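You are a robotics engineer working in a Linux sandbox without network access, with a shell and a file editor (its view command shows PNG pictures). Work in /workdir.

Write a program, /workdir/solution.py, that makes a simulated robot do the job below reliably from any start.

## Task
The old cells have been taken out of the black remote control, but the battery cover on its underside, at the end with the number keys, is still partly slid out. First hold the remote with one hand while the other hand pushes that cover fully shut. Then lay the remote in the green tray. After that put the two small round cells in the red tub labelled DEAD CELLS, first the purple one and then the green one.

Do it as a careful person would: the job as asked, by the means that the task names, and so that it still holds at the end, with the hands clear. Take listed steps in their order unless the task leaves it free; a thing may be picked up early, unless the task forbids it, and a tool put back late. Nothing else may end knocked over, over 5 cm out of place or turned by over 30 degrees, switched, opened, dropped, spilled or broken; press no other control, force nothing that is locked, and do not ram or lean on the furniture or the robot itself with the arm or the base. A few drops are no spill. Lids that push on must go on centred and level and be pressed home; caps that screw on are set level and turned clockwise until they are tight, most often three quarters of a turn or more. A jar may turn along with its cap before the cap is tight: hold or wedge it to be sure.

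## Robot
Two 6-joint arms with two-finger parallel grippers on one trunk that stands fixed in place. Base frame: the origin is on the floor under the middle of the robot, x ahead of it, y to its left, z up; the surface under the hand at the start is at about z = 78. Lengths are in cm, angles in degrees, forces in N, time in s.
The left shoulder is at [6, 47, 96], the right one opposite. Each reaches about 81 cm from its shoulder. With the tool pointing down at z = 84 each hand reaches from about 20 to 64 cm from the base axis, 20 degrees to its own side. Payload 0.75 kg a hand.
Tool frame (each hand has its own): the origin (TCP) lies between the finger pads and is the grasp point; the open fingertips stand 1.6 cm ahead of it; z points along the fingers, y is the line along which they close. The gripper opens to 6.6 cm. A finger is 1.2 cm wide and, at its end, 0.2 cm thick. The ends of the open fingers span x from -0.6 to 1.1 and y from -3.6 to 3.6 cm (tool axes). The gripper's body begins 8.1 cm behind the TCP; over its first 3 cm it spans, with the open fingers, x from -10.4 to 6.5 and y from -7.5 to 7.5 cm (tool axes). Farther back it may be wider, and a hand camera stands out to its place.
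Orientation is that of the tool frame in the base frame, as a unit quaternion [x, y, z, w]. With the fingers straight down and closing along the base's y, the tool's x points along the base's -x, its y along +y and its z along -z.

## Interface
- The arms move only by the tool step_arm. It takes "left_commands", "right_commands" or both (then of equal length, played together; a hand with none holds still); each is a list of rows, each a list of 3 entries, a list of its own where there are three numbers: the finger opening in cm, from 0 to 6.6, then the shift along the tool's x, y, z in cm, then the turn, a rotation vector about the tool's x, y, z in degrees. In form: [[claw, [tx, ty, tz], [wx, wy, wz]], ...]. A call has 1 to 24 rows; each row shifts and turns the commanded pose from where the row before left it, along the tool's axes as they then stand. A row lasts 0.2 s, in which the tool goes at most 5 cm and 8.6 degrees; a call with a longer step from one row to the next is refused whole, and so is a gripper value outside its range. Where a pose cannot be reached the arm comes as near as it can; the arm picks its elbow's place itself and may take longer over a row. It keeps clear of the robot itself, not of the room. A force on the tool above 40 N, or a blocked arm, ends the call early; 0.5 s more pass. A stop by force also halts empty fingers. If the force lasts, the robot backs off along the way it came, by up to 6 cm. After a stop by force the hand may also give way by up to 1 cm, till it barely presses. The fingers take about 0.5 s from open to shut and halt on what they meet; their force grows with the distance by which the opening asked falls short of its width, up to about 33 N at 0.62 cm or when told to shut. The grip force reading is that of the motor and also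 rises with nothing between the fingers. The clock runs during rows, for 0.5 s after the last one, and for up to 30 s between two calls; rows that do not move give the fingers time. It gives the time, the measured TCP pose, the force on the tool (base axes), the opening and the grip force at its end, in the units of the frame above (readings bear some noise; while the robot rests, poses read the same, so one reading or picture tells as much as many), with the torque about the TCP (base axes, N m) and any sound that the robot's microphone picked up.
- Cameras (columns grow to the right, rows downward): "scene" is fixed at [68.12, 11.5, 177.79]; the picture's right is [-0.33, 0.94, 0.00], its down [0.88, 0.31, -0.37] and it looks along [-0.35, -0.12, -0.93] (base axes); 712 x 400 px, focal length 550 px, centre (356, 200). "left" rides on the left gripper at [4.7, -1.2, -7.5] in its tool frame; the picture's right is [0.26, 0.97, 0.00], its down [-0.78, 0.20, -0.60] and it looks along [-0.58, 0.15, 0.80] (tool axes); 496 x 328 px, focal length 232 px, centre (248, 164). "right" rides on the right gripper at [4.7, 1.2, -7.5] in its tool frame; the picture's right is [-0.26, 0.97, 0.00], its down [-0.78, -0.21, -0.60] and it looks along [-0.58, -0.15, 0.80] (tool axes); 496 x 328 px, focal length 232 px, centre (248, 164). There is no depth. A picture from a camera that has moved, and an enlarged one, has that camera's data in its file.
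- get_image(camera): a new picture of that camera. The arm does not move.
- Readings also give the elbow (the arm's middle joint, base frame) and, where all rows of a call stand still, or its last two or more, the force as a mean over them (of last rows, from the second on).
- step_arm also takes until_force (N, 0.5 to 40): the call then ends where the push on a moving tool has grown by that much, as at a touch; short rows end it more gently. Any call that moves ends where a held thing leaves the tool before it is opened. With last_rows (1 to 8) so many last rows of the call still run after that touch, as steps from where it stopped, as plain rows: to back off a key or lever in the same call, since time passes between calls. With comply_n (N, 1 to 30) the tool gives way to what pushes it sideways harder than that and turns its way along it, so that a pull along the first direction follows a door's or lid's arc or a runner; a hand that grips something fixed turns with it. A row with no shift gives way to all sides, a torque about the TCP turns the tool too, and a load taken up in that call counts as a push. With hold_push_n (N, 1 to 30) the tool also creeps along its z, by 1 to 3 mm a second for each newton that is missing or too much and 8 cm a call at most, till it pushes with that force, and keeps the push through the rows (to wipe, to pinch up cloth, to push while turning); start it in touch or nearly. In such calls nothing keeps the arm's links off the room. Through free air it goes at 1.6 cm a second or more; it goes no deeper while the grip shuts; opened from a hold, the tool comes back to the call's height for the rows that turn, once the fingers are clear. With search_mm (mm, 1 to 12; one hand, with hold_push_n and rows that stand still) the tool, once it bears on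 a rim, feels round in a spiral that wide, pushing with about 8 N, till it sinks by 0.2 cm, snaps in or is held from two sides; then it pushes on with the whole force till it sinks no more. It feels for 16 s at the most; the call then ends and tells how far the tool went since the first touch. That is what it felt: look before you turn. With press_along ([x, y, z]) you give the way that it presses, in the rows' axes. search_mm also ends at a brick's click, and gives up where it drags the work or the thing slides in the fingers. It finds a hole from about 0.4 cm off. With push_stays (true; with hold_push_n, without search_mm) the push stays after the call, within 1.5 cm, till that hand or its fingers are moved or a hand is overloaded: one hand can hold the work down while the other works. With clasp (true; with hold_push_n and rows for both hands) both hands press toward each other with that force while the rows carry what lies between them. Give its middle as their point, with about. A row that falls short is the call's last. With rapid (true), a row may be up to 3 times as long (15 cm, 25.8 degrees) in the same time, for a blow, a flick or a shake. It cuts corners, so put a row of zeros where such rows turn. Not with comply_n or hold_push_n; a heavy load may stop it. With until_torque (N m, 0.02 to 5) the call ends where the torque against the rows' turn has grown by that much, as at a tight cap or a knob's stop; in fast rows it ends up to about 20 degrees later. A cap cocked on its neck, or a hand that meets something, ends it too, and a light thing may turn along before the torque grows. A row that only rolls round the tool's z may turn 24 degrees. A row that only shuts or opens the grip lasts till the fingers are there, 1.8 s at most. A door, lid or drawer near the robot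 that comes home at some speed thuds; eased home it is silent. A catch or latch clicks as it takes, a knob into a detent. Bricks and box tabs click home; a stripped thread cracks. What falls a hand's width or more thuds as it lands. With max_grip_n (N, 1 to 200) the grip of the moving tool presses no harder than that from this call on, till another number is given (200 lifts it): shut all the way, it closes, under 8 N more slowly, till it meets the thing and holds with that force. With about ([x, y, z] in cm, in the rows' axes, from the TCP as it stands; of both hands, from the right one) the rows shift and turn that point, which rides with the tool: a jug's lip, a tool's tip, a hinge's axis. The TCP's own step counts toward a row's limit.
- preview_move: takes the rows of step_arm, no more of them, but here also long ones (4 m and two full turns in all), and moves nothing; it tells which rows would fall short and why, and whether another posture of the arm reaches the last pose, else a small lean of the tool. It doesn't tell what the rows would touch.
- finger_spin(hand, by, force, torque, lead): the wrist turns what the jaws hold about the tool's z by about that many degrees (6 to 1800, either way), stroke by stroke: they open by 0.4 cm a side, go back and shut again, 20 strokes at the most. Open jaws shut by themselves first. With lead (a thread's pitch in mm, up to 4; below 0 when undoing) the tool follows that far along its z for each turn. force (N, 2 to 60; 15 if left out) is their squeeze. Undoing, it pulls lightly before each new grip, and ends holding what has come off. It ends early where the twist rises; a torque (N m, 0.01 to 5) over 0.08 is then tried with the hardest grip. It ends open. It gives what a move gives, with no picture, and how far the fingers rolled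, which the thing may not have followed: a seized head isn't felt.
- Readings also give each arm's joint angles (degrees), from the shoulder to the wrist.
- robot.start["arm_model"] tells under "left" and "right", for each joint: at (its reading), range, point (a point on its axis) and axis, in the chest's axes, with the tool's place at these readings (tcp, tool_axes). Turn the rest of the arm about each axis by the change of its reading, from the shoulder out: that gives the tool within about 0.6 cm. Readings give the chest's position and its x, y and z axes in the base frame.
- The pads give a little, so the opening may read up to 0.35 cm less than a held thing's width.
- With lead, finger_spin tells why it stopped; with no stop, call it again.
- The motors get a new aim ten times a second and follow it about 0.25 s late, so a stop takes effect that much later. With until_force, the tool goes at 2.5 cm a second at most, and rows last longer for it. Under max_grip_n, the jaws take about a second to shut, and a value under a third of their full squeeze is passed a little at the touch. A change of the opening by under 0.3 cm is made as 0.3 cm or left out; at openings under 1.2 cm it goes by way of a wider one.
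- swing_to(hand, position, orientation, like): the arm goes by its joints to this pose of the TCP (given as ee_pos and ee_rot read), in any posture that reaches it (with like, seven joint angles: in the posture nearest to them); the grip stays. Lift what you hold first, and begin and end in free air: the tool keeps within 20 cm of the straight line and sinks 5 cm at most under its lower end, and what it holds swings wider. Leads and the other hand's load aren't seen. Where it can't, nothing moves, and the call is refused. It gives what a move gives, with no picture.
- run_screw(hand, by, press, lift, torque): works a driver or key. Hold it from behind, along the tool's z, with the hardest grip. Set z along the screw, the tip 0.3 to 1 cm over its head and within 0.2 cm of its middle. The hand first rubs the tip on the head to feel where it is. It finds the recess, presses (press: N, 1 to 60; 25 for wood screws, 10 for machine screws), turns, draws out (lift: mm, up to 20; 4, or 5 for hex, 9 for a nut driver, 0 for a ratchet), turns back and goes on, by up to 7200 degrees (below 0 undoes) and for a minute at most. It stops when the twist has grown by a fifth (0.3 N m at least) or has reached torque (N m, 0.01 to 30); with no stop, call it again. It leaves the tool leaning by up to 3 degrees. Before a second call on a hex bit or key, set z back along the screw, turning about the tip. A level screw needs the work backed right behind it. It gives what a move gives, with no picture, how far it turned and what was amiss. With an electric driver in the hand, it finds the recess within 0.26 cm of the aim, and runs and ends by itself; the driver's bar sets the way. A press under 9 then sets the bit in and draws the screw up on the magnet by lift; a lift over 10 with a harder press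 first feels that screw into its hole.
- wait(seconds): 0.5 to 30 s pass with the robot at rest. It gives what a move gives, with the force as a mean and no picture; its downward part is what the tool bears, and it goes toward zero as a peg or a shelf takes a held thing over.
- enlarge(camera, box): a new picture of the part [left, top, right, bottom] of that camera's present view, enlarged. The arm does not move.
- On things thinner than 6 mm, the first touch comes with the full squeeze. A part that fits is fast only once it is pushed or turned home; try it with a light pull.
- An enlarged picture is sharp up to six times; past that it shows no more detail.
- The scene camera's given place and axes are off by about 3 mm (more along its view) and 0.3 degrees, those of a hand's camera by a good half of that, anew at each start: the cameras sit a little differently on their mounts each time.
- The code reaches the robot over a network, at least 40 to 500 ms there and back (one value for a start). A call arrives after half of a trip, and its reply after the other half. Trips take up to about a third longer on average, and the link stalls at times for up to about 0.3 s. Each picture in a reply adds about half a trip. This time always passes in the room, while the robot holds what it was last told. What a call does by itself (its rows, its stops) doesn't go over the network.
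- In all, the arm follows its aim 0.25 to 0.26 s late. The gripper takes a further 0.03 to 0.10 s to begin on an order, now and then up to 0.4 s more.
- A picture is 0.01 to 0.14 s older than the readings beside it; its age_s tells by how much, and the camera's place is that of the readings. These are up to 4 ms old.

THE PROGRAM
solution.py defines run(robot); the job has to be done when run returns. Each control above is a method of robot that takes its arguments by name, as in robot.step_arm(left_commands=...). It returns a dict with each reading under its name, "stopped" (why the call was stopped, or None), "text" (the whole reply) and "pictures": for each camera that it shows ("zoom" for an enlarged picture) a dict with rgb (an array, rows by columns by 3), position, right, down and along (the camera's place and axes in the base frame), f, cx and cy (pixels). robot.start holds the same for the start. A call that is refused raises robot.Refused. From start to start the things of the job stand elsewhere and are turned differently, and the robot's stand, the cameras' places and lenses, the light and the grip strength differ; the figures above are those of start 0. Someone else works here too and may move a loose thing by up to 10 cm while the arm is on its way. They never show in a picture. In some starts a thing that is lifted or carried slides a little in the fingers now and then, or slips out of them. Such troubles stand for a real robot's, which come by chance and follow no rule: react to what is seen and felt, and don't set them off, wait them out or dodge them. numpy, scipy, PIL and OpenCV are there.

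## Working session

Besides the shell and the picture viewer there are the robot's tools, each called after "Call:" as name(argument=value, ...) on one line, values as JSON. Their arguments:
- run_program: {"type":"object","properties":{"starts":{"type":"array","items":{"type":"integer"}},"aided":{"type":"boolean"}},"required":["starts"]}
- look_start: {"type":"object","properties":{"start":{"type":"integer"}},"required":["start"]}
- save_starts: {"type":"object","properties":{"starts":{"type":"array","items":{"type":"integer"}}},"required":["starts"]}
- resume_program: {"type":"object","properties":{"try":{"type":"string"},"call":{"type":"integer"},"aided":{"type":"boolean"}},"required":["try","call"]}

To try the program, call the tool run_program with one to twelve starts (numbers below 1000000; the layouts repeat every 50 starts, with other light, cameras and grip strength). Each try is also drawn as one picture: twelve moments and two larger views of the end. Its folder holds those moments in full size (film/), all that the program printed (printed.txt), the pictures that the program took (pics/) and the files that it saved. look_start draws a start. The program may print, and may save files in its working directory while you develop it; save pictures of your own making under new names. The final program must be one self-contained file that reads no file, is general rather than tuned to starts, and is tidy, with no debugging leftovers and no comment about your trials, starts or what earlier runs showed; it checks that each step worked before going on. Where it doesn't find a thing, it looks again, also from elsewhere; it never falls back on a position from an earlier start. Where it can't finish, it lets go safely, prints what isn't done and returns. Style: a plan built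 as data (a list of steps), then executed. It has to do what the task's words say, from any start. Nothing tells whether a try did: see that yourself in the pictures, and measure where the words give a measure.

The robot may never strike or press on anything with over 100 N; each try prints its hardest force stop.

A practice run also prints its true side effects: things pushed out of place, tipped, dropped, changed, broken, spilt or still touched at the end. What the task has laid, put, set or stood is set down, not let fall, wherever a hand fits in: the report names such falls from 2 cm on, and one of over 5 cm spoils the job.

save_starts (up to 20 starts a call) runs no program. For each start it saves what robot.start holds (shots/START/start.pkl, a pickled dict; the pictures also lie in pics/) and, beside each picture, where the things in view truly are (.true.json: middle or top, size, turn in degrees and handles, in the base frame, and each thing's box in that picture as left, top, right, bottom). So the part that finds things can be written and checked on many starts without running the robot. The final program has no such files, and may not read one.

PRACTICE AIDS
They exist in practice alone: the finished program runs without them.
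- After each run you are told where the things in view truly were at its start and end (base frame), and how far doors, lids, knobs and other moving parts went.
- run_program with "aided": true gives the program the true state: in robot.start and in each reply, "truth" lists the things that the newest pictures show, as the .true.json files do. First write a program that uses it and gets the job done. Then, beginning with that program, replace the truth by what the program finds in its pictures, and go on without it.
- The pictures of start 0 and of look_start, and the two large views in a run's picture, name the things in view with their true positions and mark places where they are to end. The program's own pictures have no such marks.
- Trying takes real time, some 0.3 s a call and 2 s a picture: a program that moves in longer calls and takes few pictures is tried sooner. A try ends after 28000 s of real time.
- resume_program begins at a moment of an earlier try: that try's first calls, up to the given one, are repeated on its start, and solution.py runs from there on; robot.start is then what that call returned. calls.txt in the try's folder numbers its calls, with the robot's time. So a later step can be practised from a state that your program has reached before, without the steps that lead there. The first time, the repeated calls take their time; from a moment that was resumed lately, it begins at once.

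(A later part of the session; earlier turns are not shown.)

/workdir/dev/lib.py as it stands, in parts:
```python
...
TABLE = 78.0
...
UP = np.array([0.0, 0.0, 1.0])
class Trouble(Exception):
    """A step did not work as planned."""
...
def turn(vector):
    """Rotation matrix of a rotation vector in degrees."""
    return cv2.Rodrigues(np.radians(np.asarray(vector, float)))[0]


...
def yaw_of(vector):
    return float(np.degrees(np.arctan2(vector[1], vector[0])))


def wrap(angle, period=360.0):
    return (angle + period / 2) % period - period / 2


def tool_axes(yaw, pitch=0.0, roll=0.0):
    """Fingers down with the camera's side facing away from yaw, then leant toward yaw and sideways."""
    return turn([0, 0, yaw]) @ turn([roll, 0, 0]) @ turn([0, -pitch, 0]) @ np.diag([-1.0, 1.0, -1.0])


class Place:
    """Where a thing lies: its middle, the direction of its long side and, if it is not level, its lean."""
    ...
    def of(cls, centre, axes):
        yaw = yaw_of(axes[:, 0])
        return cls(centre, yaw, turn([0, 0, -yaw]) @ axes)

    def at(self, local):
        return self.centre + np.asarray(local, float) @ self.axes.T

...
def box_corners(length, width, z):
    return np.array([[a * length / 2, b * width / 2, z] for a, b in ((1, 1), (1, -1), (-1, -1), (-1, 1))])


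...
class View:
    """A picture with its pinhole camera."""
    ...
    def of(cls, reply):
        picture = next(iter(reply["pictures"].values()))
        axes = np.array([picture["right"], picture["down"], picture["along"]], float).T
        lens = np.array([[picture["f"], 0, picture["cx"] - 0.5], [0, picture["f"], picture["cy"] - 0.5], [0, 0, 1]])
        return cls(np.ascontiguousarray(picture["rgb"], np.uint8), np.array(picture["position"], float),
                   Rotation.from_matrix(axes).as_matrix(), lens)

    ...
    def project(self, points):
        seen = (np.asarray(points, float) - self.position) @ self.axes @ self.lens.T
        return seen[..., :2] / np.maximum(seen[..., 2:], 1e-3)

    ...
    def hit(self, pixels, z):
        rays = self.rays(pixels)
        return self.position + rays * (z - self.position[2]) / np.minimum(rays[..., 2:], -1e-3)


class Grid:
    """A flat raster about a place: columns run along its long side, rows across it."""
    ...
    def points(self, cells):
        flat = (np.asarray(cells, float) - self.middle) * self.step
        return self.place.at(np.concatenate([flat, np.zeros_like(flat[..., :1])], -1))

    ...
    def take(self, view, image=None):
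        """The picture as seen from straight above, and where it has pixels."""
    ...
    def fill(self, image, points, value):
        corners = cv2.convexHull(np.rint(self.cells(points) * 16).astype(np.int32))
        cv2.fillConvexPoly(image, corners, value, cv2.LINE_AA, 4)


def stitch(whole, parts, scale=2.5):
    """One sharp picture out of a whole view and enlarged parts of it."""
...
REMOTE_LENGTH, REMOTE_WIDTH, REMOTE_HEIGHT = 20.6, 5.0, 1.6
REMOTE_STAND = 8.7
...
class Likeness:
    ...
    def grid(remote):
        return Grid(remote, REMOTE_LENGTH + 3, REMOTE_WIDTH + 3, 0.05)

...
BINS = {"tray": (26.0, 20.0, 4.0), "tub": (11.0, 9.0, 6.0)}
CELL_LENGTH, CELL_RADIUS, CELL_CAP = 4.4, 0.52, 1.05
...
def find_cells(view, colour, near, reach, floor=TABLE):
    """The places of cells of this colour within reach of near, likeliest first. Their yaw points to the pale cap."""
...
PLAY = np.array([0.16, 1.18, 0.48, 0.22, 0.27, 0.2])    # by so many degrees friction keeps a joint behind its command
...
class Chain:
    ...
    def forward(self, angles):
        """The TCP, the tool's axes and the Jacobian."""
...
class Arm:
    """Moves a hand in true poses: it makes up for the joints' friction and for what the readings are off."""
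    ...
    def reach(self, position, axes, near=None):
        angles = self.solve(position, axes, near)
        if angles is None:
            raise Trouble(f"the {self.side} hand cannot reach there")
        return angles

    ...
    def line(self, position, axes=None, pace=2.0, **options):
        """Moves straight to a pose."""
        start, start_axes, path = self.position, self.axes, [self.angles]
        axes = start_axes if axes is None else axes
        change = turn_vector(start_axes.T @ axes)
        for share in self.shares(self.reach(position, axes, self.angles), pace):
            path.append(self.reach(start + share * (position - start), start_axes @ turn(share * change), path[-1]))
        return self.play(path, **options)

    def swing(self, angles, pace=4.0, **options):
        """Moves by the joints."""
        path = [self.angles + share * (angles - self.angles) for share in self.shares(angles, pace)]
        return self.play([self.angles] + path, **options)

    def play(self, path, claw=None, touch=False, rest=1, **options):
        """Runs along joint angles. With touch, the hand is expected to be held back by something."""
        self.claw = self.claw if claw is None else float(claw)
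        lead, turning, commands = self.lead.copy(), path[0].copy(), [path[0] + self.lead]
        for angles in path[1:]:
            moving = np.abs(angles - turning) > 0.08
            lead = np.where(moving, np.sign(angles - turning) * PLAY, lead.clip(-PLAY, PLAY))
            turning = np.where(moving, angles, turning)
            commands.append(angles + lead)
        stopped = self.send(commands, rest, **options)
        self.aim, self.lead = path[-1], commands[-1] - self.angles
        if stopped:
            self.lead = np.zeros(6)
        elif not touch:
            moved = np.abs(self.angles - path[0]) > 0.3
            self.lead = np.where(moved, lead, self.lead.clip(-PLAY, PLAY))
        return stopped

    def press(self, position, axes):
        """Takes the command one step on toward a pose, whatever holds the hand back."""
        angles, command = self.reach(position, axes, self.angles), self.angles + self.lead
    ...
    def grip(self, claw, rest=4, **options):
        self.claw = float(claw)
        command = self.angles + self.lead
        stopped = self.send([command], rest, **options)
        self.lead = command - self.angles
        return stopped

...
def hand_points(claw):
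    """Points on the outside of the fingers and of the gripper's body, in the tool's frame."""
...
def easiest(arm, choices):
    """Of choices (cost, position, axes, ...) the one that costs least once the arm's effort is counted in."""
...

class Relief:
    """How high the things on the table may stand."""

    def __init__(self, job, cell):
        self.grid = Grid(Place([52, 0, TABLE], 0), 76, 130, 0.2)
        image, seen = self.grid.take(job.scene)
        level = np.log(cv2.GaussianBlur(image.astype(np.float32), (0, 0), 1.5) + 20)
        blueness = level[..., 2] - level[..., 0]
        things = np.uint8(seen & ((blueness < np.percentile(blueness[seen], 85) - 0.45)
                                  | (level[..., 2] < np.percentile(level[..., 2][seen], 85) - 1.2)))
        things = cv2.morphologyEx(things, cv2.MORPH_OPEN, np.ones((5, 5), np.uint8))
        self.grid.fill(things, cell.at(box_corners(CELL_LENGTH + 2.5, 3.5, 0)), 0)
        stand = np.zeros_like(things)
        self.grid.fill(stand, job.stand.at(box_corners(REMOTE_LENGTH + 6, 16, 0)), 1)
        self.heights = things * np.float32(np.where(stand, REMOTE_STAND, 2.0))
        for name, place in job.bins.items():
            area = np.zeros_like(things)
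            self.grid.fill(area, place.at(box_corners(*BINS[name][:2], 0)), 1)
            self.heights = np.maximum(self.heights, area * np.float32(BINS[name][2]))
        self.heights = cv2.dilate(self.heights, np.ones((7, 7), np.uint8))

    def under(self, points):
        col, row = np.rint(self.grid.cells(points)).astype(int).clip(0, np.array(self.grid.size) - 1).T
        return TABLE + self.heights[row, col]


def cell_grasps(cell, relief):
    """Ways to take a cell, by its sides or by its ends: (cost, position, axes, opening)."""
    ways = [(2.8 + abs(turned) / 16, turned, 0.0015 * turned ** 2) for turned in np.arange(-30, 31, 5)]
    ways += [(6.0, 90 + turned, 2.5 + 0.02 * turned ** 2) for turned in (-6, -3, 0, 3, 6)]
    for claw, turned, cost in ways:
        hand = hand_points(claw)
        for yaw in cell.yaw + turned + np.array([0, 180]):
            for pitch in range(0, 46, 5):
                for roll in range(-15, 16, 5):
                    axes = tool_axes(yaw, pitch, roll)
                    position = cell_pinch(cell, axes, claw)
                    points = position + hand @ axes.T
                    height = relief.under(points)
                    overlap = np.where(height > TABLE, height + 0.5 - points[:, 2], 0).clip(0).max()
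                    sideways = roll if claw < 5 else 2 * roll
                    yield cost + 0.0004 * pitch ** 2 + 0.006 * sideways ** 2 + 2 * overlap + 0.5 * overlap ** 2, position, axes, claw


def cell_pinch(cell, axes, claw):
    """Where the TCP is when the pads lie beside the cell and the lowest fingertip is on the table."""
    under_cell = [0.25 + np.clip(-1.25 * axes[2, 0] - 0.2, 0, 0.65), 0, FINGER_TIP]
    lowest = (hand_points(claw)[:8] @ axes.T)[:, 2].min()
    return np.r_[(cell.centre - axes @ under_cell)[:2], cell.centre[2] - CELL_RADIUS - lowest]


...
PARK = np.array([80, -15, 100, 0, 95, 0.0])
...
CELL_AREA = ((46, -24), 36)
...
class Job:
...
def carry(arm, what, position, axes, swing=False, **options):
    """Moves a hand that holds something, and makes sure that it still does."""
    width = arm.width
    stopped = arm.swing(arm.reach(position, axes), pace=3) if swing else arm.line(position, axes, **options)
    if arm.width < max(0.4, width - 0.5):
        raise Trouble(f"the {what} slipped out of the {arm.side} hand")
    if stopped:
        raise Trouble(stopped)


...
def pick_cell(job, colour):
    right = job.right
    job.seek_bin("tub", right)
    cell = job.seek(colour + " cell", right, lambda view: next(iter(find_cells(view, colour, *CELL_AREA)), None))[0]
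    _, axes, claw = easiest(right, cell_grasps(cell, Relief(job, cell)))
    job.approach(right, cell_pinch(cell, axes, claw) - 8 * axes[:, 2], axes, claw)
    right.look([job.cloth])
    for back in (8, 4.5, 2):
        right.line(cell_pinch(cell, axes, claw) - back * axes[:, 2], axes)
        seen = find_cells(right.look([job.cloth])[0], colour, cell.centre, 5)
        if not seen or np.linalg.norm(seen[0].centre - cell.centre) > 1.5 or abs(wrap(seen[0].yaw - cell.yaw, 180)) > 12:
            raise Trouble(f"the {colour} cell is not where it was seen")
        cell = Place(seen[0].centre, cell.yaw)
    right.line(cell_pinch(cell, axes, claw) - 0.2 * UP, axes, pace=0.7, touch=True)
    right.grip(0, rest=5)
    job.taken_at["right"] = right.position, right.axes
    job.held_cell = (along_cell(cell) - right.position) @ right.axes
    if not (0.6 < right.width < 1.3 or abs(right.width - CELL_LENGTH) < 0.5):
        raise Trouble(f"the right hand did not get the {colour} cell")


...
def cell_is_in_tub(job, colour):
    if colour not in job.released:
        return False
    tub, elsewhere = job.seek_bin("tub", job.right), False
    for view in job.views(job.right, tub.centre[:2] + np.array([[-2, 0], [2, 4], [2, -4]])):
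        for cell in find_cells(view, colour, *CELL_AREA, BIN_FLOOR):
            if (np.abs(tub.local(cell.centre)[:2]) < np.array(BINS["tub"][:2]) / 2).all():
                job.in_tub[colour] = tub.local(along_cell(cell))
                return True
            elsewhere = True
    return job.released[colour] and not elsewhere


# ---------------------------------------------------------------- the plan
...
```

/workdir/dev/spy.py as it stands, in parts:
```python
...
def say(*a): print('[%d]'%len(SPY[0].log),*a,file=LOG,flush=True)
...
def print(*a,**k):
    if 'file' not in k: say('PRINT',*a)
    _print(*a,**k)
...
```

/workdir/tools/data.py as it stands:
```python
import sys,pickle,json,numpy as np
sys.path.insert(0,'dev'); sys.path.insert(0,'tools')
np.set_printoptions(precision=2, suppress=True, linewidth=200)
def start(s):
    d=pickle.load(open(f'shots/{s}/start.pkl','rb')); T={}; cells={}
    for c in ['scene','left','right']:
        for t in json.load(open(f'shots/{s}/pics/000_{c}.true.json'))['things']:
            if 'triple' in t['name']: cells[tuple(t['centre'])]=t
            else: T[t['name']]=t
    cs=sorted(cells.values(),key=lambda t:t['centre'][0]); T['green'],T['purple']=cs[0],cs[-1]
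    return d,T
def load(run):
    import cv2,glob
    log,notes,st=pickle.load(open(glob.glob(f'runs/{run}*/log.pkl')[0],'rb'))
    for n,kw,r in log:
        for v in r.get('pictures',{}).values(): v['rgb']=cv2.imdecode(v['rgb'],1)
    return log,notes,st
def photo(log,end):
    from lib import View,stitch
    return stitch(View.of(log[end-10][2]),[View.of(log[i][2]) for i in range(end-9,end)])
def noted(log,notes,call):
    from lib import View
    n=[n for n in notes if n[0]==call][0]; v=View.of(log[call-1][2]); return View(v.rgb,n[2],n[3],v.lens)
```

```bash
cd /workdir && cat src/20_view.py src/30_remote.py src/40_things.py; cat /tmp/a.py | head -60; ls runs | tail -20; ls /tmp/sc*.pkl | wc -l; ls shots
```

```text
# ---------------------------------------------------------------- pictures

class View:
    """A picture with its pinhole camera."""

    def __init__(self, rgb, position, axes, lens):
        self.rgb, self.position, self.axes, self.lens = rgb, position, axes, lens

    @classmethod
    def of(cls, reply):
        picture = next(iter(reply["pictures"].values()))
        axes = np.array([picture["right"], picture["down"], picture["along"]], float).T
        lens = np.array([[picture["f"], 0, picture["cx"] - 0.5], [0, picture["f"], picture["cy"] - 0.5], [0, 0, 1]])
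        return cls(np.ascontiguousarray(picture["rgb"], np.uint8), np.array(picture["position"], float),
                   Rotation.from_matrix(axes).as_matrix(), lens)

    def moved(self, pivot, fix):
        """The same picture with the camera shifted by fix[:3] and turned about pivot by fix[3:]."""
        twist = turn(fix[3:])
        return View(self.rgb, pivot + fix[:3] + twist @ (self.position - pivot), twist @ self.axes, self.lens)

    def project(self, points):
        seen = (np.asarray(points, float) - self.position) @ self.axes @ self.lens.T
        return seen[..., :2] / np.maximum(seen[..., 2:], 1e-3)

    def rays(self, pixels):
        pixels = np.asarray(pixels, float)
        return np.concatenate([pixels, np.ones_like(pixels[..., :1])], -1) @ np.linalg.inv(self.lens).T @ self.axes.T

    def hit(self, pixels, z):
        rays = self.rays(pixels)
        return self.position + rays * (z - self.position[2]) / np.minimum(rays[..., 2:], -1e-3)


class Grid:
    """A flat raster about a place: columns run along its long side, rows across it."""

    def __init__(self, place, length, width, step):
        self.place, self.step = place, step
        self.size = (int(round(length / step)), int(round(width / step)))
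        self.middle = (np.array(self.size) - 1) / 2

    def points(self, cells):
        flat = (np.asarray(cells, float) - self.middle) * self.step
        return self.place.at(np.concatenate([flat, np.zeros_like(flat[..., :1])], -1))

    def cells(self, points):
        return self.place.local(points)[..., :2] / self.step + self.middle

    def to_picture(self, view):
        origin, along, across = self.points([[0, 0], [1, 0], [0, 1]])
        return view.lens @ view.axes.T @ np.column_stack([along - origin, across - origin, origin - view.position])

    def take(self, view, image=None):
        """The picture as seen from straight above, and where it has pixels."""
        image = view.rgb if image is None else image
        matrix, flags = self.to_picture(view), cv2.INTER_LINEAR | cv2.WARP_INVERSE_MAP
        flat = cv2.warpPerspective(image, matrix, self.size, flags=flags, borderMode=cv2.BORDER_REPLICATE)
        seen = cv2.warpPerspective(np.full(image.shape[:2], 255, np.uint8), matrix, self.size, flags=flags) > 250
        row, col = np.ogrid[:self.size[1], :self.size[0]]
        return flat, seen & (matrix[2, 0] * col + matrix[2, 1] * row + matrix[2, 2] > 0)

    def fill(self, image, points, value):
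        corners = cv2.convexHull(np.rint(self.cells(points) * 16).astype(np.int32))
        cv2.fillConvexPoly(image, corners, value, cv2.LINE_AA, 4)


def stitch(whole, parts, scale=2.5):
    """One sharp picture out of a whole view and enlarged parts of it."""
    lens = np.array([[scale, 0, (scale - 1) / 2], [0, scale, (scale - 1) / 2], [0, 0, 1]]) @ whole.lens
    base = cv2.resize(whole.rgb, None, fx=scale, fy=scale, interpolation=cv2.INTER_CUBIC).astype(np.float32)
    total, weight = base * 0.01, np.full(base.shape[:2], 0.01, np.float32)
    for part in parts:
        matrix, size = (lens @ np.linalg.inv(part.lens))[:2], base.shape[1::-1]
        inner = np.zeros(part.rgb.shape[:2], np.uint8)
        inner[2:-2, 2:-2] = 1
        share = cv2.warpAffine(cv2.distanceTransform(inner, cv2.DIST_L1, 3).clip(0, 20), matrix, size)
        image = cv2.warpAffine(part.rgb, matrix, size, flags=cv2.INTER_CUBIC).astype(np.float32)
        gain = np.float32(base[share > 0].mean(0) / image[share > 0].mean(0))
        total += image * gain * share[..., None]
        weight += share
    return View((total / weight[..., None]).clip(0, 255).astype(np.uint8), whole.position, whole.axes, lens)


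def detail(image, fine, coarse):
    """The pattern in a picture, free of its brightness and colour cast."""
    level = np.log(image.astype(np.float32) + 20)
    return cv2.GaussianBlur(level, (0, 0), fine) - cv2.GaussianBlur(level, (0, 0), coarse)


def peak(scores):
    """Offset of the best score from the middle, that score, and a matrix for how sharply it is fixed."""
    row, col = np.unravel_index(scores.argmax(), scores.shape)
    if not (0 < row < scores.shape[0] - 1 and 0 < col < scores.shape[1] - 1):
        return None
    n = scores[row - 1:row + 2, col - 1:col + 2].astype(float)
    slope = np.array([n[1, 2] - n[1, 0], n[2, 1] - n[0, 1]]) / 2
    mixed = (n[2, 2] + n[0, 0] - n[0, 2] - n[2, 0]) / 4
    bend, ways = np.linalg.eigh(-np.array([[n[1, 2] + n[1, 0] - 2 * n[1, 1], mixed],
                                           [mixed, n[2, 1] + n[0, 1] - 2 * n[1, 1]]]))
    bend = bend.clip(1e-3, None)
    offset = np.array([col, row]) + (ways @ (ways.T @ slope / bend)).clip(-1, 1) - (np.array(scores.shape[::-1]) - 1) / 2
    return offset, n[1, 1], (ways * np.sqrt((bend / 0.05).clip(0, 1))).T


# ---------------------------------------------------------------- where a hand truly is

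class Sheet:
    """A flat, patterned surface as the scene camera saw it."""

    def __init__(self, grid, image, usable):
        self.grid, self.image, self.usable = grid, image, usable.astype(np.float32)

    def patches(self, view, pattern, scale, half, reach):
        """For patches of the surface: their place, their expected pixel and match scores round it."""
        shrink = np.array([[scale, 0, (scale - 1) / 2], [0, scale, (scale - 1) / 2], [0, 0, 1]])
        matrix, size = shrink @ self.grid.to_picture(view), pattern.shape[1::-1]
        image = cv2.warpPerspective(self.image, matrix, size, borderMode=cv2.BORDER_REPLICATE)
        usable = cv2.blur(cv2.warpPerspective(self.usable, matrix, size), (2 * half + 1,) * 2)
        expected = detail(image, 0.8, 6 * scale + 1)
        padded = cv2.copyMakeBorder(pattern, reach, reach, reach, reach, cv2.BORDER_CONSTANT, value=0)
        for row in range(half, size[1] - half, half):
            for col in range(half, size[0] - half, half):
                if usable[row, col] < 0.85:
                    continue
                pixel = (np.array([col, row]) + 0.5) / scale - 0.5
                cell = np.linalg.solve(matrix, [col, row, 1])
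                point = self.grid.points(cell[:2] / cell[2])
                ray = (point - view.position) @ self.grid.place.axes
                patch = expected[row - half:row + half + 1, col - half:col + half + 1]
                if cell[2] > 0 and ray[2] < -0.3 * np.linalg.norm(ray) and patch.std() > 0.015:
                    window = padded[row - half:row + half + 1 + 2 * reach, col - half:col + half + 1 + 2 * reach]
                    yield point, pixel, cv2.matchTemplate(window, patch, cv2.TM_CCOEFF_NORMED)


def cloth_sheet(scene):
    grid = Grid(Place([52, 0, TABLE], 0), 76, 130, 0.1)
    image, seen = grid.take(scene)
    smooth = cv2.blur(image, (15, 15)).astype(np.float32)
    return Sheet(grid, image, seen & (smooth[..., 2] > 1.15 * smooth[..., 0] + 5))


def register(view, pivot, sheets, guess):
    """The fix that brings a hand's picture onto the sheets, and how many patches of each sheet agree with it."""
    small = cv2.resize(view.rgb, None, fx=0.5, fy=0.5, interpolation=cv2.INTER_AREA)
    pattern = {0.5: detail(small, 0.8, 4), 1: detail(view.rgb, 0.8, 7)}

    def polish(fix, scale, half, reach):
        found = []
        for index, sheet in enumerate(sheets):
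            for point, pixel, scores in sheet.patches(view.moved(pivot, fix), pattern[scale], scale, half, reach):
                best = peak(scores)
                if best is not None and best[1] > 0.6:
                    found.append((index, point, pixel + best[0] / scale, best[2]))
        if len(found) < 6:
            return fix, np.zeros(len(sheets), int)
        index, points, pixels, weights = (np.array(column) for column in zip(*found))

        def miss(trial):
            return np.einsum("nij,nj->ni", weights, view.moved(pivot, trial).project(points) - pixels)

        fix = least_squares(lambda trial: np.r_[miss(trial).ravel(), (trial - guess) / [1, 1, 1, 6, 6, 6]], fix,
                            loss="cauchy", f_scale=0.7 / scale, max_nfev=25).x
        return fix, np.bincount(index[np.linalg.norm(miss(fix), axis=1) < 1.2 / scale], minlength=len(sheets))

    reach, rough, origin = 26, view.moved(pivot, guess), pivot + guess[:3]
    patches = [patch for sheet in sheets for patch in sheet.patches(rough, pattern[0.5], 0.5, 11, reach)]
    if len(patches) < 6:
        return guess, np.zeros(len(sheets), int)
    steps = np.arange(-9.0, 9.5)
    turns = np.stack(np.meshgrid(steps, steps, steps), -1).reshape(-1, 3)
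    twists = Rotation.from_rotvec(np.radians(turns)).as_matrix()
    votes = np.zeros(len(turns))
    for point, pixel, scores in patches:
        seen = ((point - origin) @ twists + origin - rough.position) @ rough.axes @ rough.lens.T
        col, row = (np.rint((seen[:, :2] / seen[:, 2:] - pixel) / 2).astype(int) + reach + 1).clip(0, 2 * reach + 2).T
        votes += np.pad(cv2.dilate(scores, np.ones((5, 5))), 1).clip(0.2, None)[row, col] ** 2
    starts = [guess]
    for _ in range(3):
        best = votes.argmax()
        starts.append(np.r_[guess[:3], turn_vector(twists[best] @ turn(guess[3:]))])
        votes[np.abs(turns - turns[best]).max(1) < 3.5] = 0
    results = [polish(polish(start, 0.5, 11, 7)[0], 0.5, 11, 4) for start in starts]
    return polish(max(results, key=lambda result: result[1].sum())[0], 1, 18, 5)


# ---------------------------------------------------------------- finding the remote

REMOTE_LENGTH, REMOTE_WIDTH, REMOTE_HEIGHT = 20.6, 5.0, 1.6
REMOTE_STAND = 8.7
REMOTE_RESTS = np.array([TABLE + REMOTE_STAND, BIN_FLOOR, TABLE]) + REMOTE_HEIGHT
COVER_WIDTH, COVER_FLUSH = 2.3, 0.3
KEYS = -6.78    # the middle of the white keys, along the remote


def remote_drawing(grid, place, camera):
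    """The remote from above: a dark bar with twelve white keys and four coloured ones. A remote's place is the middle of its top,
    and its yaw points to the end with the cover."""
    image = np.full(grid.size[::-1], 150, np.uint8)
    top = place.at(box_corners(REMOTE_LENGTH, REMOTE_WIDTH, 0))
    depth = camera[2] - place.centre[2]
    foot = camera + (top - camera) * depth / (depth + 0.8 * REMOTE_HEIGHT)
    grid.fill(image, np.vstack([top, foot]), 50)
    for along in KEYS + 0.95 * np.arange(-1.5, 2):
        for across in (-1.5, 0, 1.5):
            grid.fill(image, place.at(box_corners(0.68, 1.25, 0) + [along, across, 0]), 220)
    for across in (-1.72, -0.57, 0.57, 1.72):
        grid.fill(image, place.at(box_corners(0.42, 0.85, 0) + [-4.3, across, 0]), 200)
    grid.fill(image, place.at(box_corners(0.9, 0.9, 0) + [-1.95, 0, 0]), 140)
    return image


def match_remote(view, image, near, part, angles, reach, step, spread):
    """Matches (score, place) of a part of the drawing at each of these turns from near, best first."""
    (middle, length, width), edge, matches = part, int(round(2 / step)), []
    fine = max(0.8, 0.08 / step)
    for yaw in near.yaw + np.asarray(angles, float):
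        place = Place(near.centre, yaw)
        window = Place(place.at([middle, 0, 0]), yaw)
        drawing = detail(remote_drawing(Grid(window, length + 4, width + 4, step), place, view.position), fine, spread / step)
        grid = Grid(window, length + 2 * reach, width + 2 * reach, step)
        scores = cv2.matchTemplate(detail(grid.take(view, image)[0], fine, spread / step),
                                   drawing[edge:-edge, edge:-edge], cv2.TM_CCOEFF_NORMED)
        for _ in range(4 if reach > 10 else 1):
            found = peak(scores)
            if found is not None:
                matches.append((found[1], Place(place.centre + grid.points(grid.middle + found[0]) - window.centre, yaw)))
            cv2.circle(scores, cv2.minMaxLoc(scores)[3], int(6 / step), 0, -1)
    return sorted(matches, key=lambda match: -match[0])


def find_remote(view):
    """The place of the remote if it lies level, or None."""
    top, tried, best = view.rgb.max(2), [], (0, None)
    bright = cv2.addWeighted(top, 1, top - view.rgb.min(2), 1.5, 0)
    half, keys, whole = (-5, 12.5, 7.5), (KEYS + 0.3, 7, 4.4), (0, REMOTE_LENGTH + 2, REMOTE_WIDTH + 2.5)
    stages = ((whole, np.arange(-6, 6.1, 1), 1.5, 0.6), (keys, [0], 1.5, 2), (whole, np.arange(-0.8, 0.9, 0.2), 0.35, 0.6))
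    for z in REMOTE_RESTS[:2]:
        for _, place in match_remote(view, cv2.GaussianBlur(bright, (0, 0), 1), Place([46, 10, z], 0), half, range(0, 360, 4), 38, 0.2, 2):
            if sum(other[2] == z for other in tried) == 10 or any(np.linalg.norm(place.centre - other) < 4 for other in tried):
                continue
            tried.append(place.centre)
            scores = []
            for part, angles, reach, spread in stages:
                score, place = (match_remote(view, bright, place, part, angles, reach, 0.07, spread) or [(0, place)])[0]
                scores.append(score)
            best = max(best, (np.mean(scores[1:]), place), key=lambda match: match[0])
    return best[1] if best[0] > 0.54 else None


def features(view):
    points, marks = cv2.SIFT_create(contrastThreshold=0.02).detectAndCompute(cv2.cvtColor(view.rgb, cv2.COLOR_RGB2GRAY), None)
    return np.array([point.pt for point in points]).reshape(-1, 2), marks


class Likeness:
    """The remote's top as it was first seen, to know it again wherever it lies."""

    def __init__(self, view, remote):
        grid = self.grid(remote)
        inside = np.zeros(grid.size[::-1], np.uint8)
        grid.fill(inside, remote.at(box_corners(REMOTE_LENGTH, REMOTE_WIDTH, 0)), 255)
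        self.image, seen = grid.take(view)
        self.usable = seen & (inside > 127)
        pixels, marks = features(view)
        spots = remote.local(view.hit(pixels, remote.centre[2])) * [1, 1, 0]
        on_top = (np.abs(spots[:, :2]) < [REMOTE_LENGTH / 2 - 0.2, REMOTE_WIDTH / 2 - 0.2]).all(1)
        self.spots, self.marks = spots[on_top], marks[on_top]

    @staticmethod
    def grid(remote):
        return Grid(remote, REMOTE_LENGTH + 3, REMOTE_WIDTH + 3, 0.05)

    def sheet(self, remote):
        return Sheet(self.grid(remote), self.image, self.usable)

    def find(self, view):
        """The remote's place, or None."""
        pixels, marks = features(view)
        if min(len(pixels), len(self.spots)) < 12:
            return None
        pairs = np.array([(a.queryIdx, a.trainIdx) for a, b in cv2.BFMatcher().knnMatch(self.marks, marks, k=2)
                          if a.distance < 0.85 * b.distance], int).reshape(-1, 2)
        spots, pixels = self.spots[pairs[:, 0]], pixels[pairs[:, 1]]
        agree = cv2.findHomography(spots[:, :2], pixels, cv2.RANSAC, 1.5)[1] if len(pairs) >= 12 else None
        if agree is None or agree.sum() < 12:
            return None
        spots, pixels = spots[agree[:, 0] > 0], pixels[agree[:, 0] > 0]
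        _, turns, shifts, errors = cv2.solvePnPGeneric(spots, pixels, view.lens, None, flags=cv2.SOLVEPNP_IPPE)
        fits = [cv2.solvePnPRefineLM(spots, pixels, view.lens, None, a.copy(), b.copy()) for a, b in zip(turns, shifts)]
        places = [Place.of(view.position + view.axes @ b[:, 0], view.axes @ cv2.Rodrigues(a)[0]) for a, b in fits]

        def miss(place):
            return (view.project(place.at(spots)) - pixels).ravel()

        def level(z):
            x, y, yaw = least_squares(lambda v: miss(Place([v[0], v[1], z], v[2])), [*free.centre[:2], free.yaw]).x
            return Place([x, y, z], yaw)

        free = min(places, key=lambda place: miss(place).std())
        resting = min(map(level, REMOTE_RESTS), key=lambda place: miss(place).std())
        return resting if miss(resting).std() < miss(free).std() + 0.2 else free


def cover_out(view, remote):
    """How far the cover stands out and where its edge's middle is, from the outline against the cloth; or None."""
    grid = Grid(Place(remote.at([REMOTE_LENGTH / 2 + 1.5, 0, 0.05 - REMOTE_HEIGHT]), remote.yaw), 7.0, 7.0, 0.03)
    image, seen = grid.take(view)
    blueness = cv2.GaussianBlur(image[..., 2] - image[..., 0].astype(np.float32), (0, 0), 1.2)
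    dark, blue = np.percentile(blueness, [10, 90])
    cloth = ((blueness - dark) / max(blue - dark, 30) * 3 - 0.75).clip(0, 1) * seen
    rise = cv2.filter2D(cloth, -1, np.sign(np.arange(-12, 13))[None] / 12, borderType=cv2.BORDER_REPLICATE)
    across = (np.arange(grid.size[1]) - grid.middle[1]) * grid.step
    fits = []
    for middle in np.arange(-1.5, 1.51, 0.05):
        off = np.abs(across - middle) - COVER_WIDTH / 2
        cover, body = rise[off < 0], rise[(off > 0) & (off < 0.7)]
        fits.append((cover.sum(0).max() + body.sum(0).max(), middle, cover.mean(0), body.mean(0)))
    _, middle, cover, body = max(fits, key=lambda fit: fit[0])
    if min(cover.max(), body.max()) < 0.35:
        return None
    return (cover.argmax() - body.argmax()) * grid.step, grid.points([cover.argmax(), grid.middle[1] + middle / grid.step])


# ---------------------------------------------------------------- finding the tray, the tub and the cells

# hue from, hue to, least saturation
COLOURS = {"cloth": (190, 245, 0.3), "tray": (85, 165, 0.18), "tub": (-6, 20, 0.4),
           "purple": (300, 352, 0.27), "green": (98, 172, 0.27)}
# length, width, height
BINS = {"tray": (26.0, 20.0, 4.0), "tub": (11.0, 9.0, 6.0)}
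CELL_LENGTH, CELL_RADIUS, CELL_CAP = 4.4, 0.52, 1.05


def colour_mask(rgb, name):
    low, high, saturation = COLOURS[name]
    hsv = cv2.cvtColor(cv2.GaussianBlur(rgb.astype(np.float32) / 255, (0, 0), 0.7), cv2.COLOR_RGB2HSV)
    return ((hsv[..., 0] - low) % 360 < high - low) & (hsv[..., 1] > saturation) & (hsv[..., 2] > 0.12)


def bin_outline(name, place, camera):
    """The outline that a tray or tub shows to a camera, carried to the height of its rim."""
    length, width, height = BINS[name]
    rim = place.at(np.vstack([box_corners(length, width - 1, 0), box_corners(length - 1, width, 0)]))
    foot = rim - height * UP
    return np.vstack([rim, camera + (foot - camera) * (camera[2] - rim[0, 2]) / (camera[2] - foot[0, 2])])


def find_bin(views, name, near, reach):
    """The place of the rim of the tray or tub within reach of near, or None. Parts of it may be hidden."""
    length, width, height = BINS[name]
    signs = [colour_mask(view.rgb, name).astype(np.float32) - colour_mask(view.rgb, "cloth") for view in views]
    place, score = Place([near[0], near[1], TABLE + height], 0), 0
    for angles, reach, step in ((np.arange(0, 180, 6), reach, 0.4), (np.arange(-90, 90, 6), 2.5, 0.2), (np.arange(-5, 5.1, 1), 1.2, 0.1)):
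        found, margin = [], 2 * (1.0 + 0.8 * height)
        for yaw in place.yaw + angles:
            trial, total = Place(place.centre, yaw), 0
            small = Grid(trial, length + margin, width + margin, step)
            large = Grid(trial, length + margin + 2 * reach, width + margin + 2 * reach, step)
            for view, sign in zip(views, signs):
                inside = np.zeros(small.size[::-1], np.uint8)
                small.fill(inside, bin_outline(name, trial, view.position), 255)
                ring = cv2.dilate(inside, np.ones((2 * int(1.0 / step) + 1,) * 2, np.uint8))
                flat, seen = large.take(view, sign)
                total = total + cv2.matchTemplate(flat * seen, (2 * np.float32(inside) - ring) / 255, cv2.TM_CCORR)
            row, col = np.unravel_index(total.argmax(), total.shape)
            offset = np.array([col, row]) - (np.array(total.shape[::-1]) - 1) / 2
            found.append((total.max() * step ** 2, Place(large.points(large.middle + offset), yaw)))
        score, place = max(found, key=lambda match: match[0])
    return place if score > 0.45 * length * width else None


def outline_shape(outline):
    """The middle, direction and size (length and width) of a level outline."""
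    m = cv2.moments(np.float32(outline[:, :2] - outline[0, :2]))
    spread, ways = np.linalg.eigh(np.array([[m["mu20"], m["mu11"]], [m["mu11"], m["mu02"]]]) / m["m00"])
    return outline[0] + [m["m10"] / m["m00"], m["m01"] / m["m00"], 0], yaw_of(ways[:, 1]), np.sqrt(12 * spread[::-1])


def barrel_outline(cell, view):
    """The outline that a cell's coloured barrel shows to a camera, carried to the height of its axis."""
    axis, angles = heading(cell.yaw), np.radians(np.arange(-90, 91, 15))[:, None]
    side = np.cross(axis, view.position - cell.centre)
    side /= np.linalg.norm(side)
    arc = CELL_RADIUS * (np.cos(angles) * np.cross(side, axis) + np.sin(angles) * side)
    ends = cell.at([[0.15 - CELL_LENGTH / 2, 0, 0], [CELL_LENGTH / 2 - CELL_CAP, 0, 0]])
    return view.hit(view.project(np.vstack([ends[0] + arc, ends[1] + arc[::-1]])), cell.centre[2])


def find_cells(view, colour, near, reach, floor=TABLE):
    """The places of cells of this colour within reach of near, likeliest first. Their yaw points to the pale cap."""
    grid = Grid(Place([near[0], near[1], floor + CELL_RADIUS], 0), 2 * reach, 2 * reach, 0.05)
    share, seen = grid.take(view, colour_mask(view.rgb, colour).astype(np.uint8) * 255)
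    blobs = cv2.morphologyEx(((share > 127) & seen).astype(np.uint8), cv2.MORPH_CLOSE, np.ones((7, 7), np.uint8))
    blobs = cv2.morphologyEx(blobs, cv2.MORPH_OPEN, cv2.getStructuringElement(cv2.MORPH_ELLIPSE, (7, 7)))
    found = []
    for contour in cv2.findContours(blobs, cv2.RETR_EXTERNAL, cv2.CHAIN_APPROX_NONE)[0]:
        if not 1.2 < cv2.contourArea(contour) * grid.step ** 2 < 12:
            continue
        middle, direction, size = outline_shape(grid.points(contour[:, 0]))
        ends = [Grid(Place(middle + sign * heading(direction) * (size[0] / 2 + 0.5), direction), 0.6, 0.6, 0.1).take(view)[0]
                for sign in (1, -1)]
        paleness = [end[..., :2].min(2).mean() for end in ends]
        cell = Place(middle, direction if paleness[0] > paleness[1] else direction + 180)
        for _ in range(8):
            drawn = outline_shape(barrel_outline(cell, view))
            cell = Place(cell.centre + middle - drawn[0], cell.yaw + 0.8 * wrap(direction - drawn[1], 180))
        misfit = np.abs(np.log(size / drawn[2])) / [0.3, 0.6]
        around = np.zeros_like(share)
        grid.fill(around, cell.at(box_corners(CELL_LENGTH + 3, 4.5, 0)), 1)
        grid.fill(around, cell.at(box_corners(CELL_LENGTH + 0.6, 2.0, 0)), 0)
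        alone = (share[around > 0] > 127).mean() < 0.08
        if misfit.max() < 1 and alone and np.linalg.norm(cell.centre[:2] - near[:2]) < reach:
            barrel = Grid(Place(middle, direction), 2.4, 0.6, 0.1).take(view)[0].max(2).mean()
            found.append((misfit.sum() + 2 * (max(paleness) < 0.9 * barrel), cell))
    return [cell for _, cell in sorted(found, key=lambda match: match[0])]
import sys,time; sys.path.insert(0,'tools')
from data import *
from lib import *
class R: pass
for s in range(0,40):
    d,T=start(s); r=R(); r.start=d; job=Job(r); job.right.angles=PARK
    job.scene=stitch(View.of({'pictures':{'s':d['pictures']['scene']}}),[])
    c=T['remote control']['centre']; job.stand=Place(c,270)
    t=T['dead cell tub']; job.bins['tub']=Place(np.r_[t['centre'][:2],84],t['yaw'])
    out=[]
    for n in ('purple','green'):
        cell=Place(T[n]['centre'],T[n]['yaw']); t0=time.time()
        ch=list(cell_grasps(cell,Relief(job,cell)))
        p,ax,claw=easiest(job.right,ch); cost=[c[0] for c in ch if c[2] is ax][0]; t1=time.time()
        yaw=yaw_of(ax[:,1])-90; loc=turn([0,0,-yaw])@ax
        held=(cell.at([[2.2,0,0],[-2.2,0,0]])-p)@ax
        ch=list(tub_drops(job.bins['tub'],1.8 if claw<4 else 5.2,held,1)); p2,ax2=easiest(job.right,ch); c2=[c[0] for c in ch if c[1] is p2][0]
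        out.append('%s claw %.1f mis %3.0f pitch %2.0f roll %3.0f w %.1f cost %.1f | tub cost %.1f tilt %2.0f'%(n[0],claw,wrap(yaw-cell.yaw,90),np.degrees(np.arcsin(loc[0,2])),np.degrees(np.arcsin(ax[2,1])),np.linalg.norm(p-20*ax[:,2]-job.right.chain.shoulder),cost,c2,np.degrees(np.arccos(-ax2[2,2]))))
    print(s,'  ||  '.join(out))
print(t1-t0,time.time()-t1)
011_start13
011_start2
011_start3
011_start4
011_start6
011_start7
011_start9
012_start65
012_start66
012_start68
012_start69
012_start70
012_start71
012_start72
012_start73
013_start24
013_start25
013_start26
013_start27
013_start28
36
0
1
10
11
12
13
14
15
16
17
18
19
2
20
21
22
23
24
25
26
27
28
29
3
30
31
32
33
34
35
36
37
38
39
4
5
6
7
8
9
```

```bash
cd /workdir && cp -r src /tmp/src_before_14 && python3 - <<'EOF'
import re
def sub(path, old, new):
    t=open(path).read(); assert t.count(old)==1,(path,old,t.count(old)); open(path,'w').write(t.replace(old,new))

# 1. stops
sub('src/50_arm.py','''        """Runs along joint angles. With touch, the hand is expected to be held back by something."""''',
'''        """Runs along joint angles. With touch, something may hold the hand back at the very end."""''')
sub('src/50_arm.py','''        if stopped:
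            self.lead = np.zeros(6)
        elif not touch:
            moved = np.abs(self.angles - path[0]) > 0.3
            self.lead = np.where(moved, lead, self.lead.clip(-PLAY, PLAY))
        return stopped
''','''        if stopped:
            self.lead = np.zeros(6)
            raise Trouble(stopped)
        if np.linalg.norm(self.chain.forward(self.aim)[0] - self.read_position) > 2:
            raise Trouble(f"something is in the {self.side} hand's way")
        if not touch:
            moved = np.abs(self.angles - path[0]) > 0.3
            self.lead = np.where(moved, lead, self.lead.clip(-PLAY, PLAY))
''')
sub('src/50_arm.py','''        return self.play(path, **options)
''','''        self.play(path, **options)
''')
sub('src/50_arm.py','''        return self.play([self.angles] + path, **options)
''','''        self.play([self.angles] + path, **options)
''')
sub('src/60_job.py','''    stopped = arm.swing(arm.reach(position, axes), pace=3) if swing else arm.line(position, axes, **options)
    if arm.width < max(0.4, width - 0.5):
        raise Trouble(f"the {what} slipped out of the {arm.side} hand")
    if stopped:
        raise Trouble(stopped)
''','''    if swing:
        arm.swing(arm.reach(position, axes), pace=3)
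    else:
        arm.line(position, axes, **options)
    if arm.width < max(0.4, width - 0.5):
        raise Trouble(f"the {what} slipped out of the {arm.side} hand")
''')

# 2. relief
t=open('src/60_job.py').read()
a=t.index('class Relief:'); b=t.index('def cell_pinch')
t=t[:a]+'''class Relief:
    """The things round a cell that the hand has to keep clear of, by their outlines and heights."""

    def __init__(self, job, cell):
        self.grid, scene = Grid(Place([52, 0, TABLE], 0), 76, 130, 0.1), job.scene
        image, seen = self.grid.take(scene)
        level = np.log(cv2.GaussianBlur(image.astype(np.float32), (0, 0), 3) + 20)
        blue, blueness = level[..., 2], level[..., 2] - level[..., 0]
        clutter = (blueness < np.percentile(blueness[seen], 85) - 0.45) | (blue < np.percentile(blue[seen], 85) - 1.2)
        cells = [other for colour in CELLS for other in find_cells(scene, colour, *CELL_AREA)]
        known = [(other, CELL_LENGTH, 2 * CELL_RADIUS, 2 * CELL_RADIUS) for other in cells
                 if np.linalg.norm(other.centre - cell.centre) > CELL_RADIUS]
        known += [(place, *BINS[name]) for name, place in job.bins.items()]
        for place, length, width, height in known + [(cell, CELL_LENGTH + 1, 2, 2 * CELL_RADIUS)]:
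            foot = place.at(box_corners(length + 1.5, width + 1.5, TABLE - place.centre[2]))
            clutter &= ~self.area(scene.hit(scene.project(np.vstack([foot, foot + height * UP])), TABLE))
        clutter = cv2.morphologyEx(np.uint8(clutter & seen), cv2.MORPH_OPEN, np.ones((9, 9), np.uint8)) > 0
        stand = clutter & self.area(job.stand.at(box_corners(REMOTE_LENGTH + 6, 16, 0)))
        layers = [(self.area(place.at(box_corners(length, width, 0))), height) for place, length, width, height in known]
        self.layers = [(self.distance(mask) - self.distance(~mask), TABLE + height)
                       for mask, height in layers + [(clutter, 2.0), (stand, REMOTE_STAND)]]

    def area(self, points):
        mask = np.zeros(self.grid.size[::-1], np.uint8)
        self.grid.fill(mask, points, 255)
        return mask > 127

    def distance(self, mask):
        return cv2.distanceTransform(np.uint8(~mask), cv2.DIST_L2, 5).clip(0, 1000) * self.grid.step

    def room(self, points):
        """How near the points come to a thing; below zero, how deep they are in it."""
        col, row = np.rint(self.grid.cells(points)).astype(int).clip(0, np.array(self.grid.size) - 1).T
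        return min(np.maximum(distance[row, col], points[:, 2] - top).min() for distance, top in self.layers)


def cell_grasps(cell, relief):
    """Ways to take a cell, by its sides or by its ends: (cost, position, axes, opening)."""
    ways = [(2.8 + abs(turned) / 16, turned, 0.0015 * turned ** 2) for turned in np.arange(-30, 31, 5)]
    ways += [(6.0, 90 + turned, 2.5 + 0.02 * turned ** 2) for turned in (-6, -3, 0, 3, 6)]
    for claw, turned, cost in ways:
        hand = hand_points(claw)
        for yaw in cell.yaw + turned + np.array([0, 180]):
            for pitch in range(-30, 46, 5):
                for roll in range(-15, 16, 5):
                    axes = tool_axes(yaw, pitch, roll)
                    position = cell_pinch(cell, axes, claw)
                    tight = max(0, 0.7 - relief.room(position + hand @ axes.T))
                    leaning = (0.0004 if pitch > 0 else 0.002) * pitch ** 2 + (0.006 if claw < 5 else 0.024) * roll ** 2
                    yield cost + leaning + 5 * tight + 5 * tight ** 2, position, axes, claw


'''+t[b:]
open('src/60_job.py','w').write(t)
sub('src/40_things.py','CELL_LENGTH, CELL_RADIUS, CELL_CAP =','CELLS = ("purple", "green")\nCELL_LENGTH, CELL_RADIUS, CELL_CAP =')

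sub('src/60_job.py','''    right.line(cell_pinch(cell, axes, claw) - 0.2 * UP, axes, pace=0.7, touch=True)
    right.grip(0, rest=5)
''','''    position = cell_pinch(cell, axes, claw)
    right.line(position - 0.2 * UP, axes, pace=0.7, touch=True)
    if right.position[2] > position[2] + 0.55:
        raise Trouble(f"the fingers do not get down beside the {colour} cell")
    right.grip(0, rest=5)
''')
sub('src/60_job.py','''            elsewhere = True
''','''            elsewhere = True
        if elsewhere and not job.released[colour]:
            break
''')
EOF
cat >> dev/spy.py <<'EOF'
_play=Arm.play
def play(self,path,*a,**k):
    try: return _play(self,path,*a,**k)
    finally:
        d=self.read_position-self.chain.forward(path[-1])[0]; say('   miss%s %.2f'%('T' if k.get('touch') else 'F',np.linalg.norm(d)),d)
Arm.play=play
EOF
tools/build.sh; cat > /tmp/a.py <<'EOF'
import sys,time; sys.path.insert(0,'tools')
from data import *
from lib import *
class R: pass
for s in range(int(sys.argv[1]),int(sys.argv[2])):
    d,T=start(s); r=R(); r.start=d; job=Job(r); job.right.angles=PARK
    job.scene=stitch(View.of({'pictures':{'s':d['pictures']['scene']}}),[])
    c=T['remote control']['centre']; job.stand=Place(c,270)
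    t=T['dead cell tub']; job.bins['tub']=Place(np.r_[t['centre'][:2],84],t['yaw'])
    out=[]
    for n in ('purple','green'):
        cell=Place(T[n]['centre'],T[n]['yaw']); t0=time.time()
        rel=Relief(job,cell); ch=list(cell_grasps(cell,rel))
        p,ax,claw=easiest(job.right,ch); cost=[c[0] for c in ch if c[2] is ax][0]; t1=time.time()
        yaw=yaw_of(ax[:,1])-90; loc=turn([0,0,-yaw])@ax
        out.append('%s claw %.1f mis %3.0f pitch %2.0f roll %3.0f w %.1f room %.1f cost %.1f'%(n[0],claw,wrap(yaw-cell.yaw,90),np.degrees(np.arcsin(loc[0,2])),np.degrees(np.arcsin(ax[2,1])),np.linalg.norm(p-20*ax[:,2]-job.right.chain.shoulder),rel.room(p+hand_points(claw)@ax.T),cost))
    print(s,'  ||  '.join(out))
print(t1-t0)
EOF
python3 /tmp/a.py 0 20 > /tmp/a1.txt & python3 /tmp/a.py 20 40 > /tmp/a2.txt; wait; cat /tmp/a1.txt /tmp/a2.txt
```

```text
0 p claw 3.1 mis  -5 pitch 20 roll   0 w 56.4 room 0.7 cost 0.2  ||  g claw 3.4 mis  10 pitch  5 roll   0 w 50.1 room 0.6 cost 0.6
1 p claw 4.7 mis  30 pitch 45 roll  15 w 57.4 room 0.8 cost 3.5  ||  g claw 2.8 mis   0 pitch  5 roll   0 w 56.1 room 0.7 cost 0.0
2 p claw 3.1 mis   5 pitch 40 roll   5 w 56.6 room 0.7 cost 0.8  ||  g claw 2.8 mis   0 pitch  0 roll   0 w 53.3 room 4.1 cost 0.0
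3 p claw 2.8 mis   0 pitch 25 roll   0 w 56.3 room 3.0 cost 0.2  ||  g claw 4.0 mis -20 pitch  0 roll  -5 w 44.3 room 0.7 cost 0.8
4 p claw 2.8 mis   0 pitch 15 roll   0 w 56.0 room 1.1 cost 0.1  ||  g claw 2.8 mis   0 pitch  0 roll   0 w 48.5 room 2.6 cost 0.0
5 p claw 4.7 mis  30 pitch 45 roll  15 w 57.0 room 0.8 cost 3.5  ||  g claw 4.0 mis -20 pitch 15 roll   0 w 50.2 room 0.6 cost 1.0
6 p claw 3.4 mis  10 pitch 35 roll   5 w 56.0 room 1.7 cost 0.8  ||  g claw 3.1 mis  -5 pitch 15 roll   0 w 48.9 room 0.7 cost 0.1
7 p claw 2.8 mis   0 pitch 15 roll   0 w 55.1 room 1.1 cost 0.1  ||  g claw 2.8 mis   0 pitch  0 roll   0 w 44.3 room 0.7 cost 0.0
8 p claw 6.0 mis  -3 pitch 40 roll   0 w 56.0 room 0.4 cost 5.3  ||  g claw 2.8 mis   0 pitch  0 roll   0 w 53.2 room 0.8 cost 0.0
9 p claw 4.0 mis  20 pitch 35 roll   5 w 55.8 room 0.7 cost 1.2  ||  g claw 4.0 mis  20 pitch  5 roll   5 w 52.2 room 0.6 cost 1.4
10 p claw 3.1 mis  -5 pitch 25 roll   0 w 55.9 room 1.3 cost 0.3  ||  g claw 2.8 mis   0 pitch  0 roll   0 w 50.1 room 2.9 cost 0.0
11 p claw 4.0 mis -20 pitch 30 roll -10 w 55.5 room 0.7 cost 1.8  ||  g claw 4.0 mis  20 pitch -15 roll   0 w 54.4 room 0.5 cost 2.0
12 p claw 4.4 mis -25 pitch 40 roll  -5 w 57.5 room 0.8 cost 1.7  ||  g claw 2.8 mis   0 pitch  0 roll   0 w 48.2 room 1.0 cost 0.0
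13 p claw 4.0 mis  20 pitch 30 roll  10 w 56.6 room 0.5 cost 2.5  ||  g claw 3.7 mis -15 pitch -5 roll   0 w 54.5 room 0.7 cost 0.4
14 p claw 4.0 mis -20 pitch 40 roll   0 w 56.9 room 0.7 cost 1.2  ||  g claw 3.1 mis  -5 pitch  0 roll   0 w 46.9 room 0.8 cost 0.0
15 p claw 3.1 mis  -5 pitch 30 roll   0 w 56.6 room 1.6 cost 0.4  ||  g claw 2.8 mis   0 pitch  0 roll   0 w 50.0 room 0.9 cost 0.0
16 p claw 4.0 mis  20 pitch 45 roll   5 w 57.1 room 0.5 cost 2.5  ||  g claw 3.7 mis  15 pitch 10 roll   0 w 41.9 room 0.6 cost 1.1
17 p claw 6.0 mis   0 pitch 35 roll   0 w 57.1 room 0.8 cost 3.0  ||  g claw 2.8 mis   0 pitch  0 roll   0 w 54.7 room 2.7 cost 0.0
18 p claw 4.7 mis -30 pitch 35 roll  10 w 56.3 room 0.5 cost 3.9  ||  g claw 3.7 mis  15 pitch -5 roll  -5 w 46.6 room 0.6 cost 0.9
19 p claw 4.0 mis -20 pitch 40 roll  -5 w 57.0 room 1.1 cost 1.4  ||  g claw 2.8 mis   0 pitch  0 roll   0 w 44.6 room 0.9 cost 0.0
1.1960721015930176
20 p claw 4.4 mis  25 pitch 40 roll  10 w 57.1 room 0.7 cost 2.2  ||  g claw 2.8 mis   0 pitch  0 roll   0 w 50.2 room 2.6 cost 0.0
21 p claw 3.1 mis   5 pitch 35 roll  -5 w 56.6 room 0.7 cost 0.7  ||  g claw 2.8 mis   0 pitch  0 roll   0 w 52.8 room 0.7 cost 0.0
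22 p claw 3.1 mis   5 pitch 30 roll   0 w 56.1 room 1.3 cost 0.4  ||  g claw 2.8 mis   0 pitch  0 roll   0 w 47.7 room 2.6 cost 0.0
23 p claw 3.4 mis  10 pitch 25 roll -10 w 56.1 room 0.7 cost 1.0  ||  g claw 2.8 mis   0 pitch  0 roll   0 w 46.9 room 2.9 cost 0.0
24 p claw 3.4 mis  10 pitch 40 roll   5 w 55.9 room 1.1 cost 0.9  ||  g claw 2.8 mis   0 pitch  5 roll   0 w 56.0 room 2.1 cost 0.0
25 p claw 4.0 mis -20 pitch 45 roll  10 w 57.9 room 0.4 cost 4.0  ||  g claw 4.4 mis -25 pitch  5 roll   0 w 51.2 room 0.4 cost 2.9
26 p claw 3.7 mis  15 pitch 40 roll   5 w 57.0 room 0.8 cost 1.1  ||  g claw 2.8 mis   0 pitch  0 roll   0 w 50.0 room 3.1 cost 0.0
27 p claw 6.0 mis   0 pitch 40 roll   0 w 57.8 room 0.9 cost 3.1  ||  g claw 2.8 mis   0 pitch -10 roll   5 w 55.3 room 0.8 cost 0.3
28 p claw 3.1 mis  -5 pitch 40 roll  -5 w 56.7 room 0.8 cost 0.8  ||  g claw 2.8 mis   0 pitch  0 roll   0 w 50.3 room 1.5 cost 0.0
29 p claw 4.0 mis -20 pitch 40 roll  -5 w 56.7 room 0.8 cost 1.4  ||  g claw 2.8 mis   0 pitch  0 roll   0 w 56.1 room 0.9 cost 0.0
30 p claw 3.4 mis -10 pitch 40 roll  -5 w 57.1 room 0.8 cost 0.9  ||  g claw 6.0 mis   0 pitch 15 roll   0 w 45.9 room 0.6 cost 2.9
31 p claw 3.7 mis -15 pitch 40 roll  -5 w 56.5 room 0.7 cost 1.1  ||  g claw 3.7 mis  15 pitch 10 roll   0 w 51.0 room 0.5 cost 1.6
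32 p claw 3.4 mis  10 pitch 30 roll   5 w 56.0 room 0.8 cost 0.7  ||  g claw 2.8 mis   0 pitch  0 roll   0 w 51.3 room 0.7 cost 0.0
33 p claw 6.0 mis   0 pitch 40 roll   0 w 57.5 room 0.9 cost 3.1  ||  g claw 2.8 mis   0 pitch  0 roll   0 w 50.8 room 2.6 cost 0.0
34 p claw 3.4 mis  10 pitch 45 roll   5 w 57.8 room 0.7 cost 1.2  ||  g claw 2.8 mis   0 pitch  0 roll   0 w 53.6 room 1.4 cost 0.0
35 p claw 3.7 mis -15 pitch 30 roll   0 w 56.1 room 0.5 cost 1.9  ||  g claw 4.0 mis -20 pitch  5 roll  -5 w 47.6 room 0.6 cost 1.4
36 p claw 4.7 mis  30 pitch 35 roll  10 w 57.0 room 0.6 cost 2.8  ||  g claw 3.1 mis   5 pitch  0 roll   0 w 48.4 room 0.7 cost 0.0
37 p claw 3.4 mis  10 pitch 35 roll   5 w 56.0 room 1.7 cost 0.8  ||  g claw 6.0 mis   0 pitch  5 roll   0 w 47.5 room 0.8 cost 2.5
38 p claw 4.4 mis  25 pitch 40 roll   5 w 56.7 room 0.8 cost 1.7  ||  g claw 2.8 mis   0 pitch  0 roll   0 w 51.9 room 0.9 cost 0.0
39 p claw 3.1 mis  -5 pitch 25 roll  -5 w 56.3 room 1.2 cost 0.4  ||  g claw 2.8 mis   0 pitch  0 roll   0 w 42.9 room 2.0 cost 0.0
1.271848201751709
```

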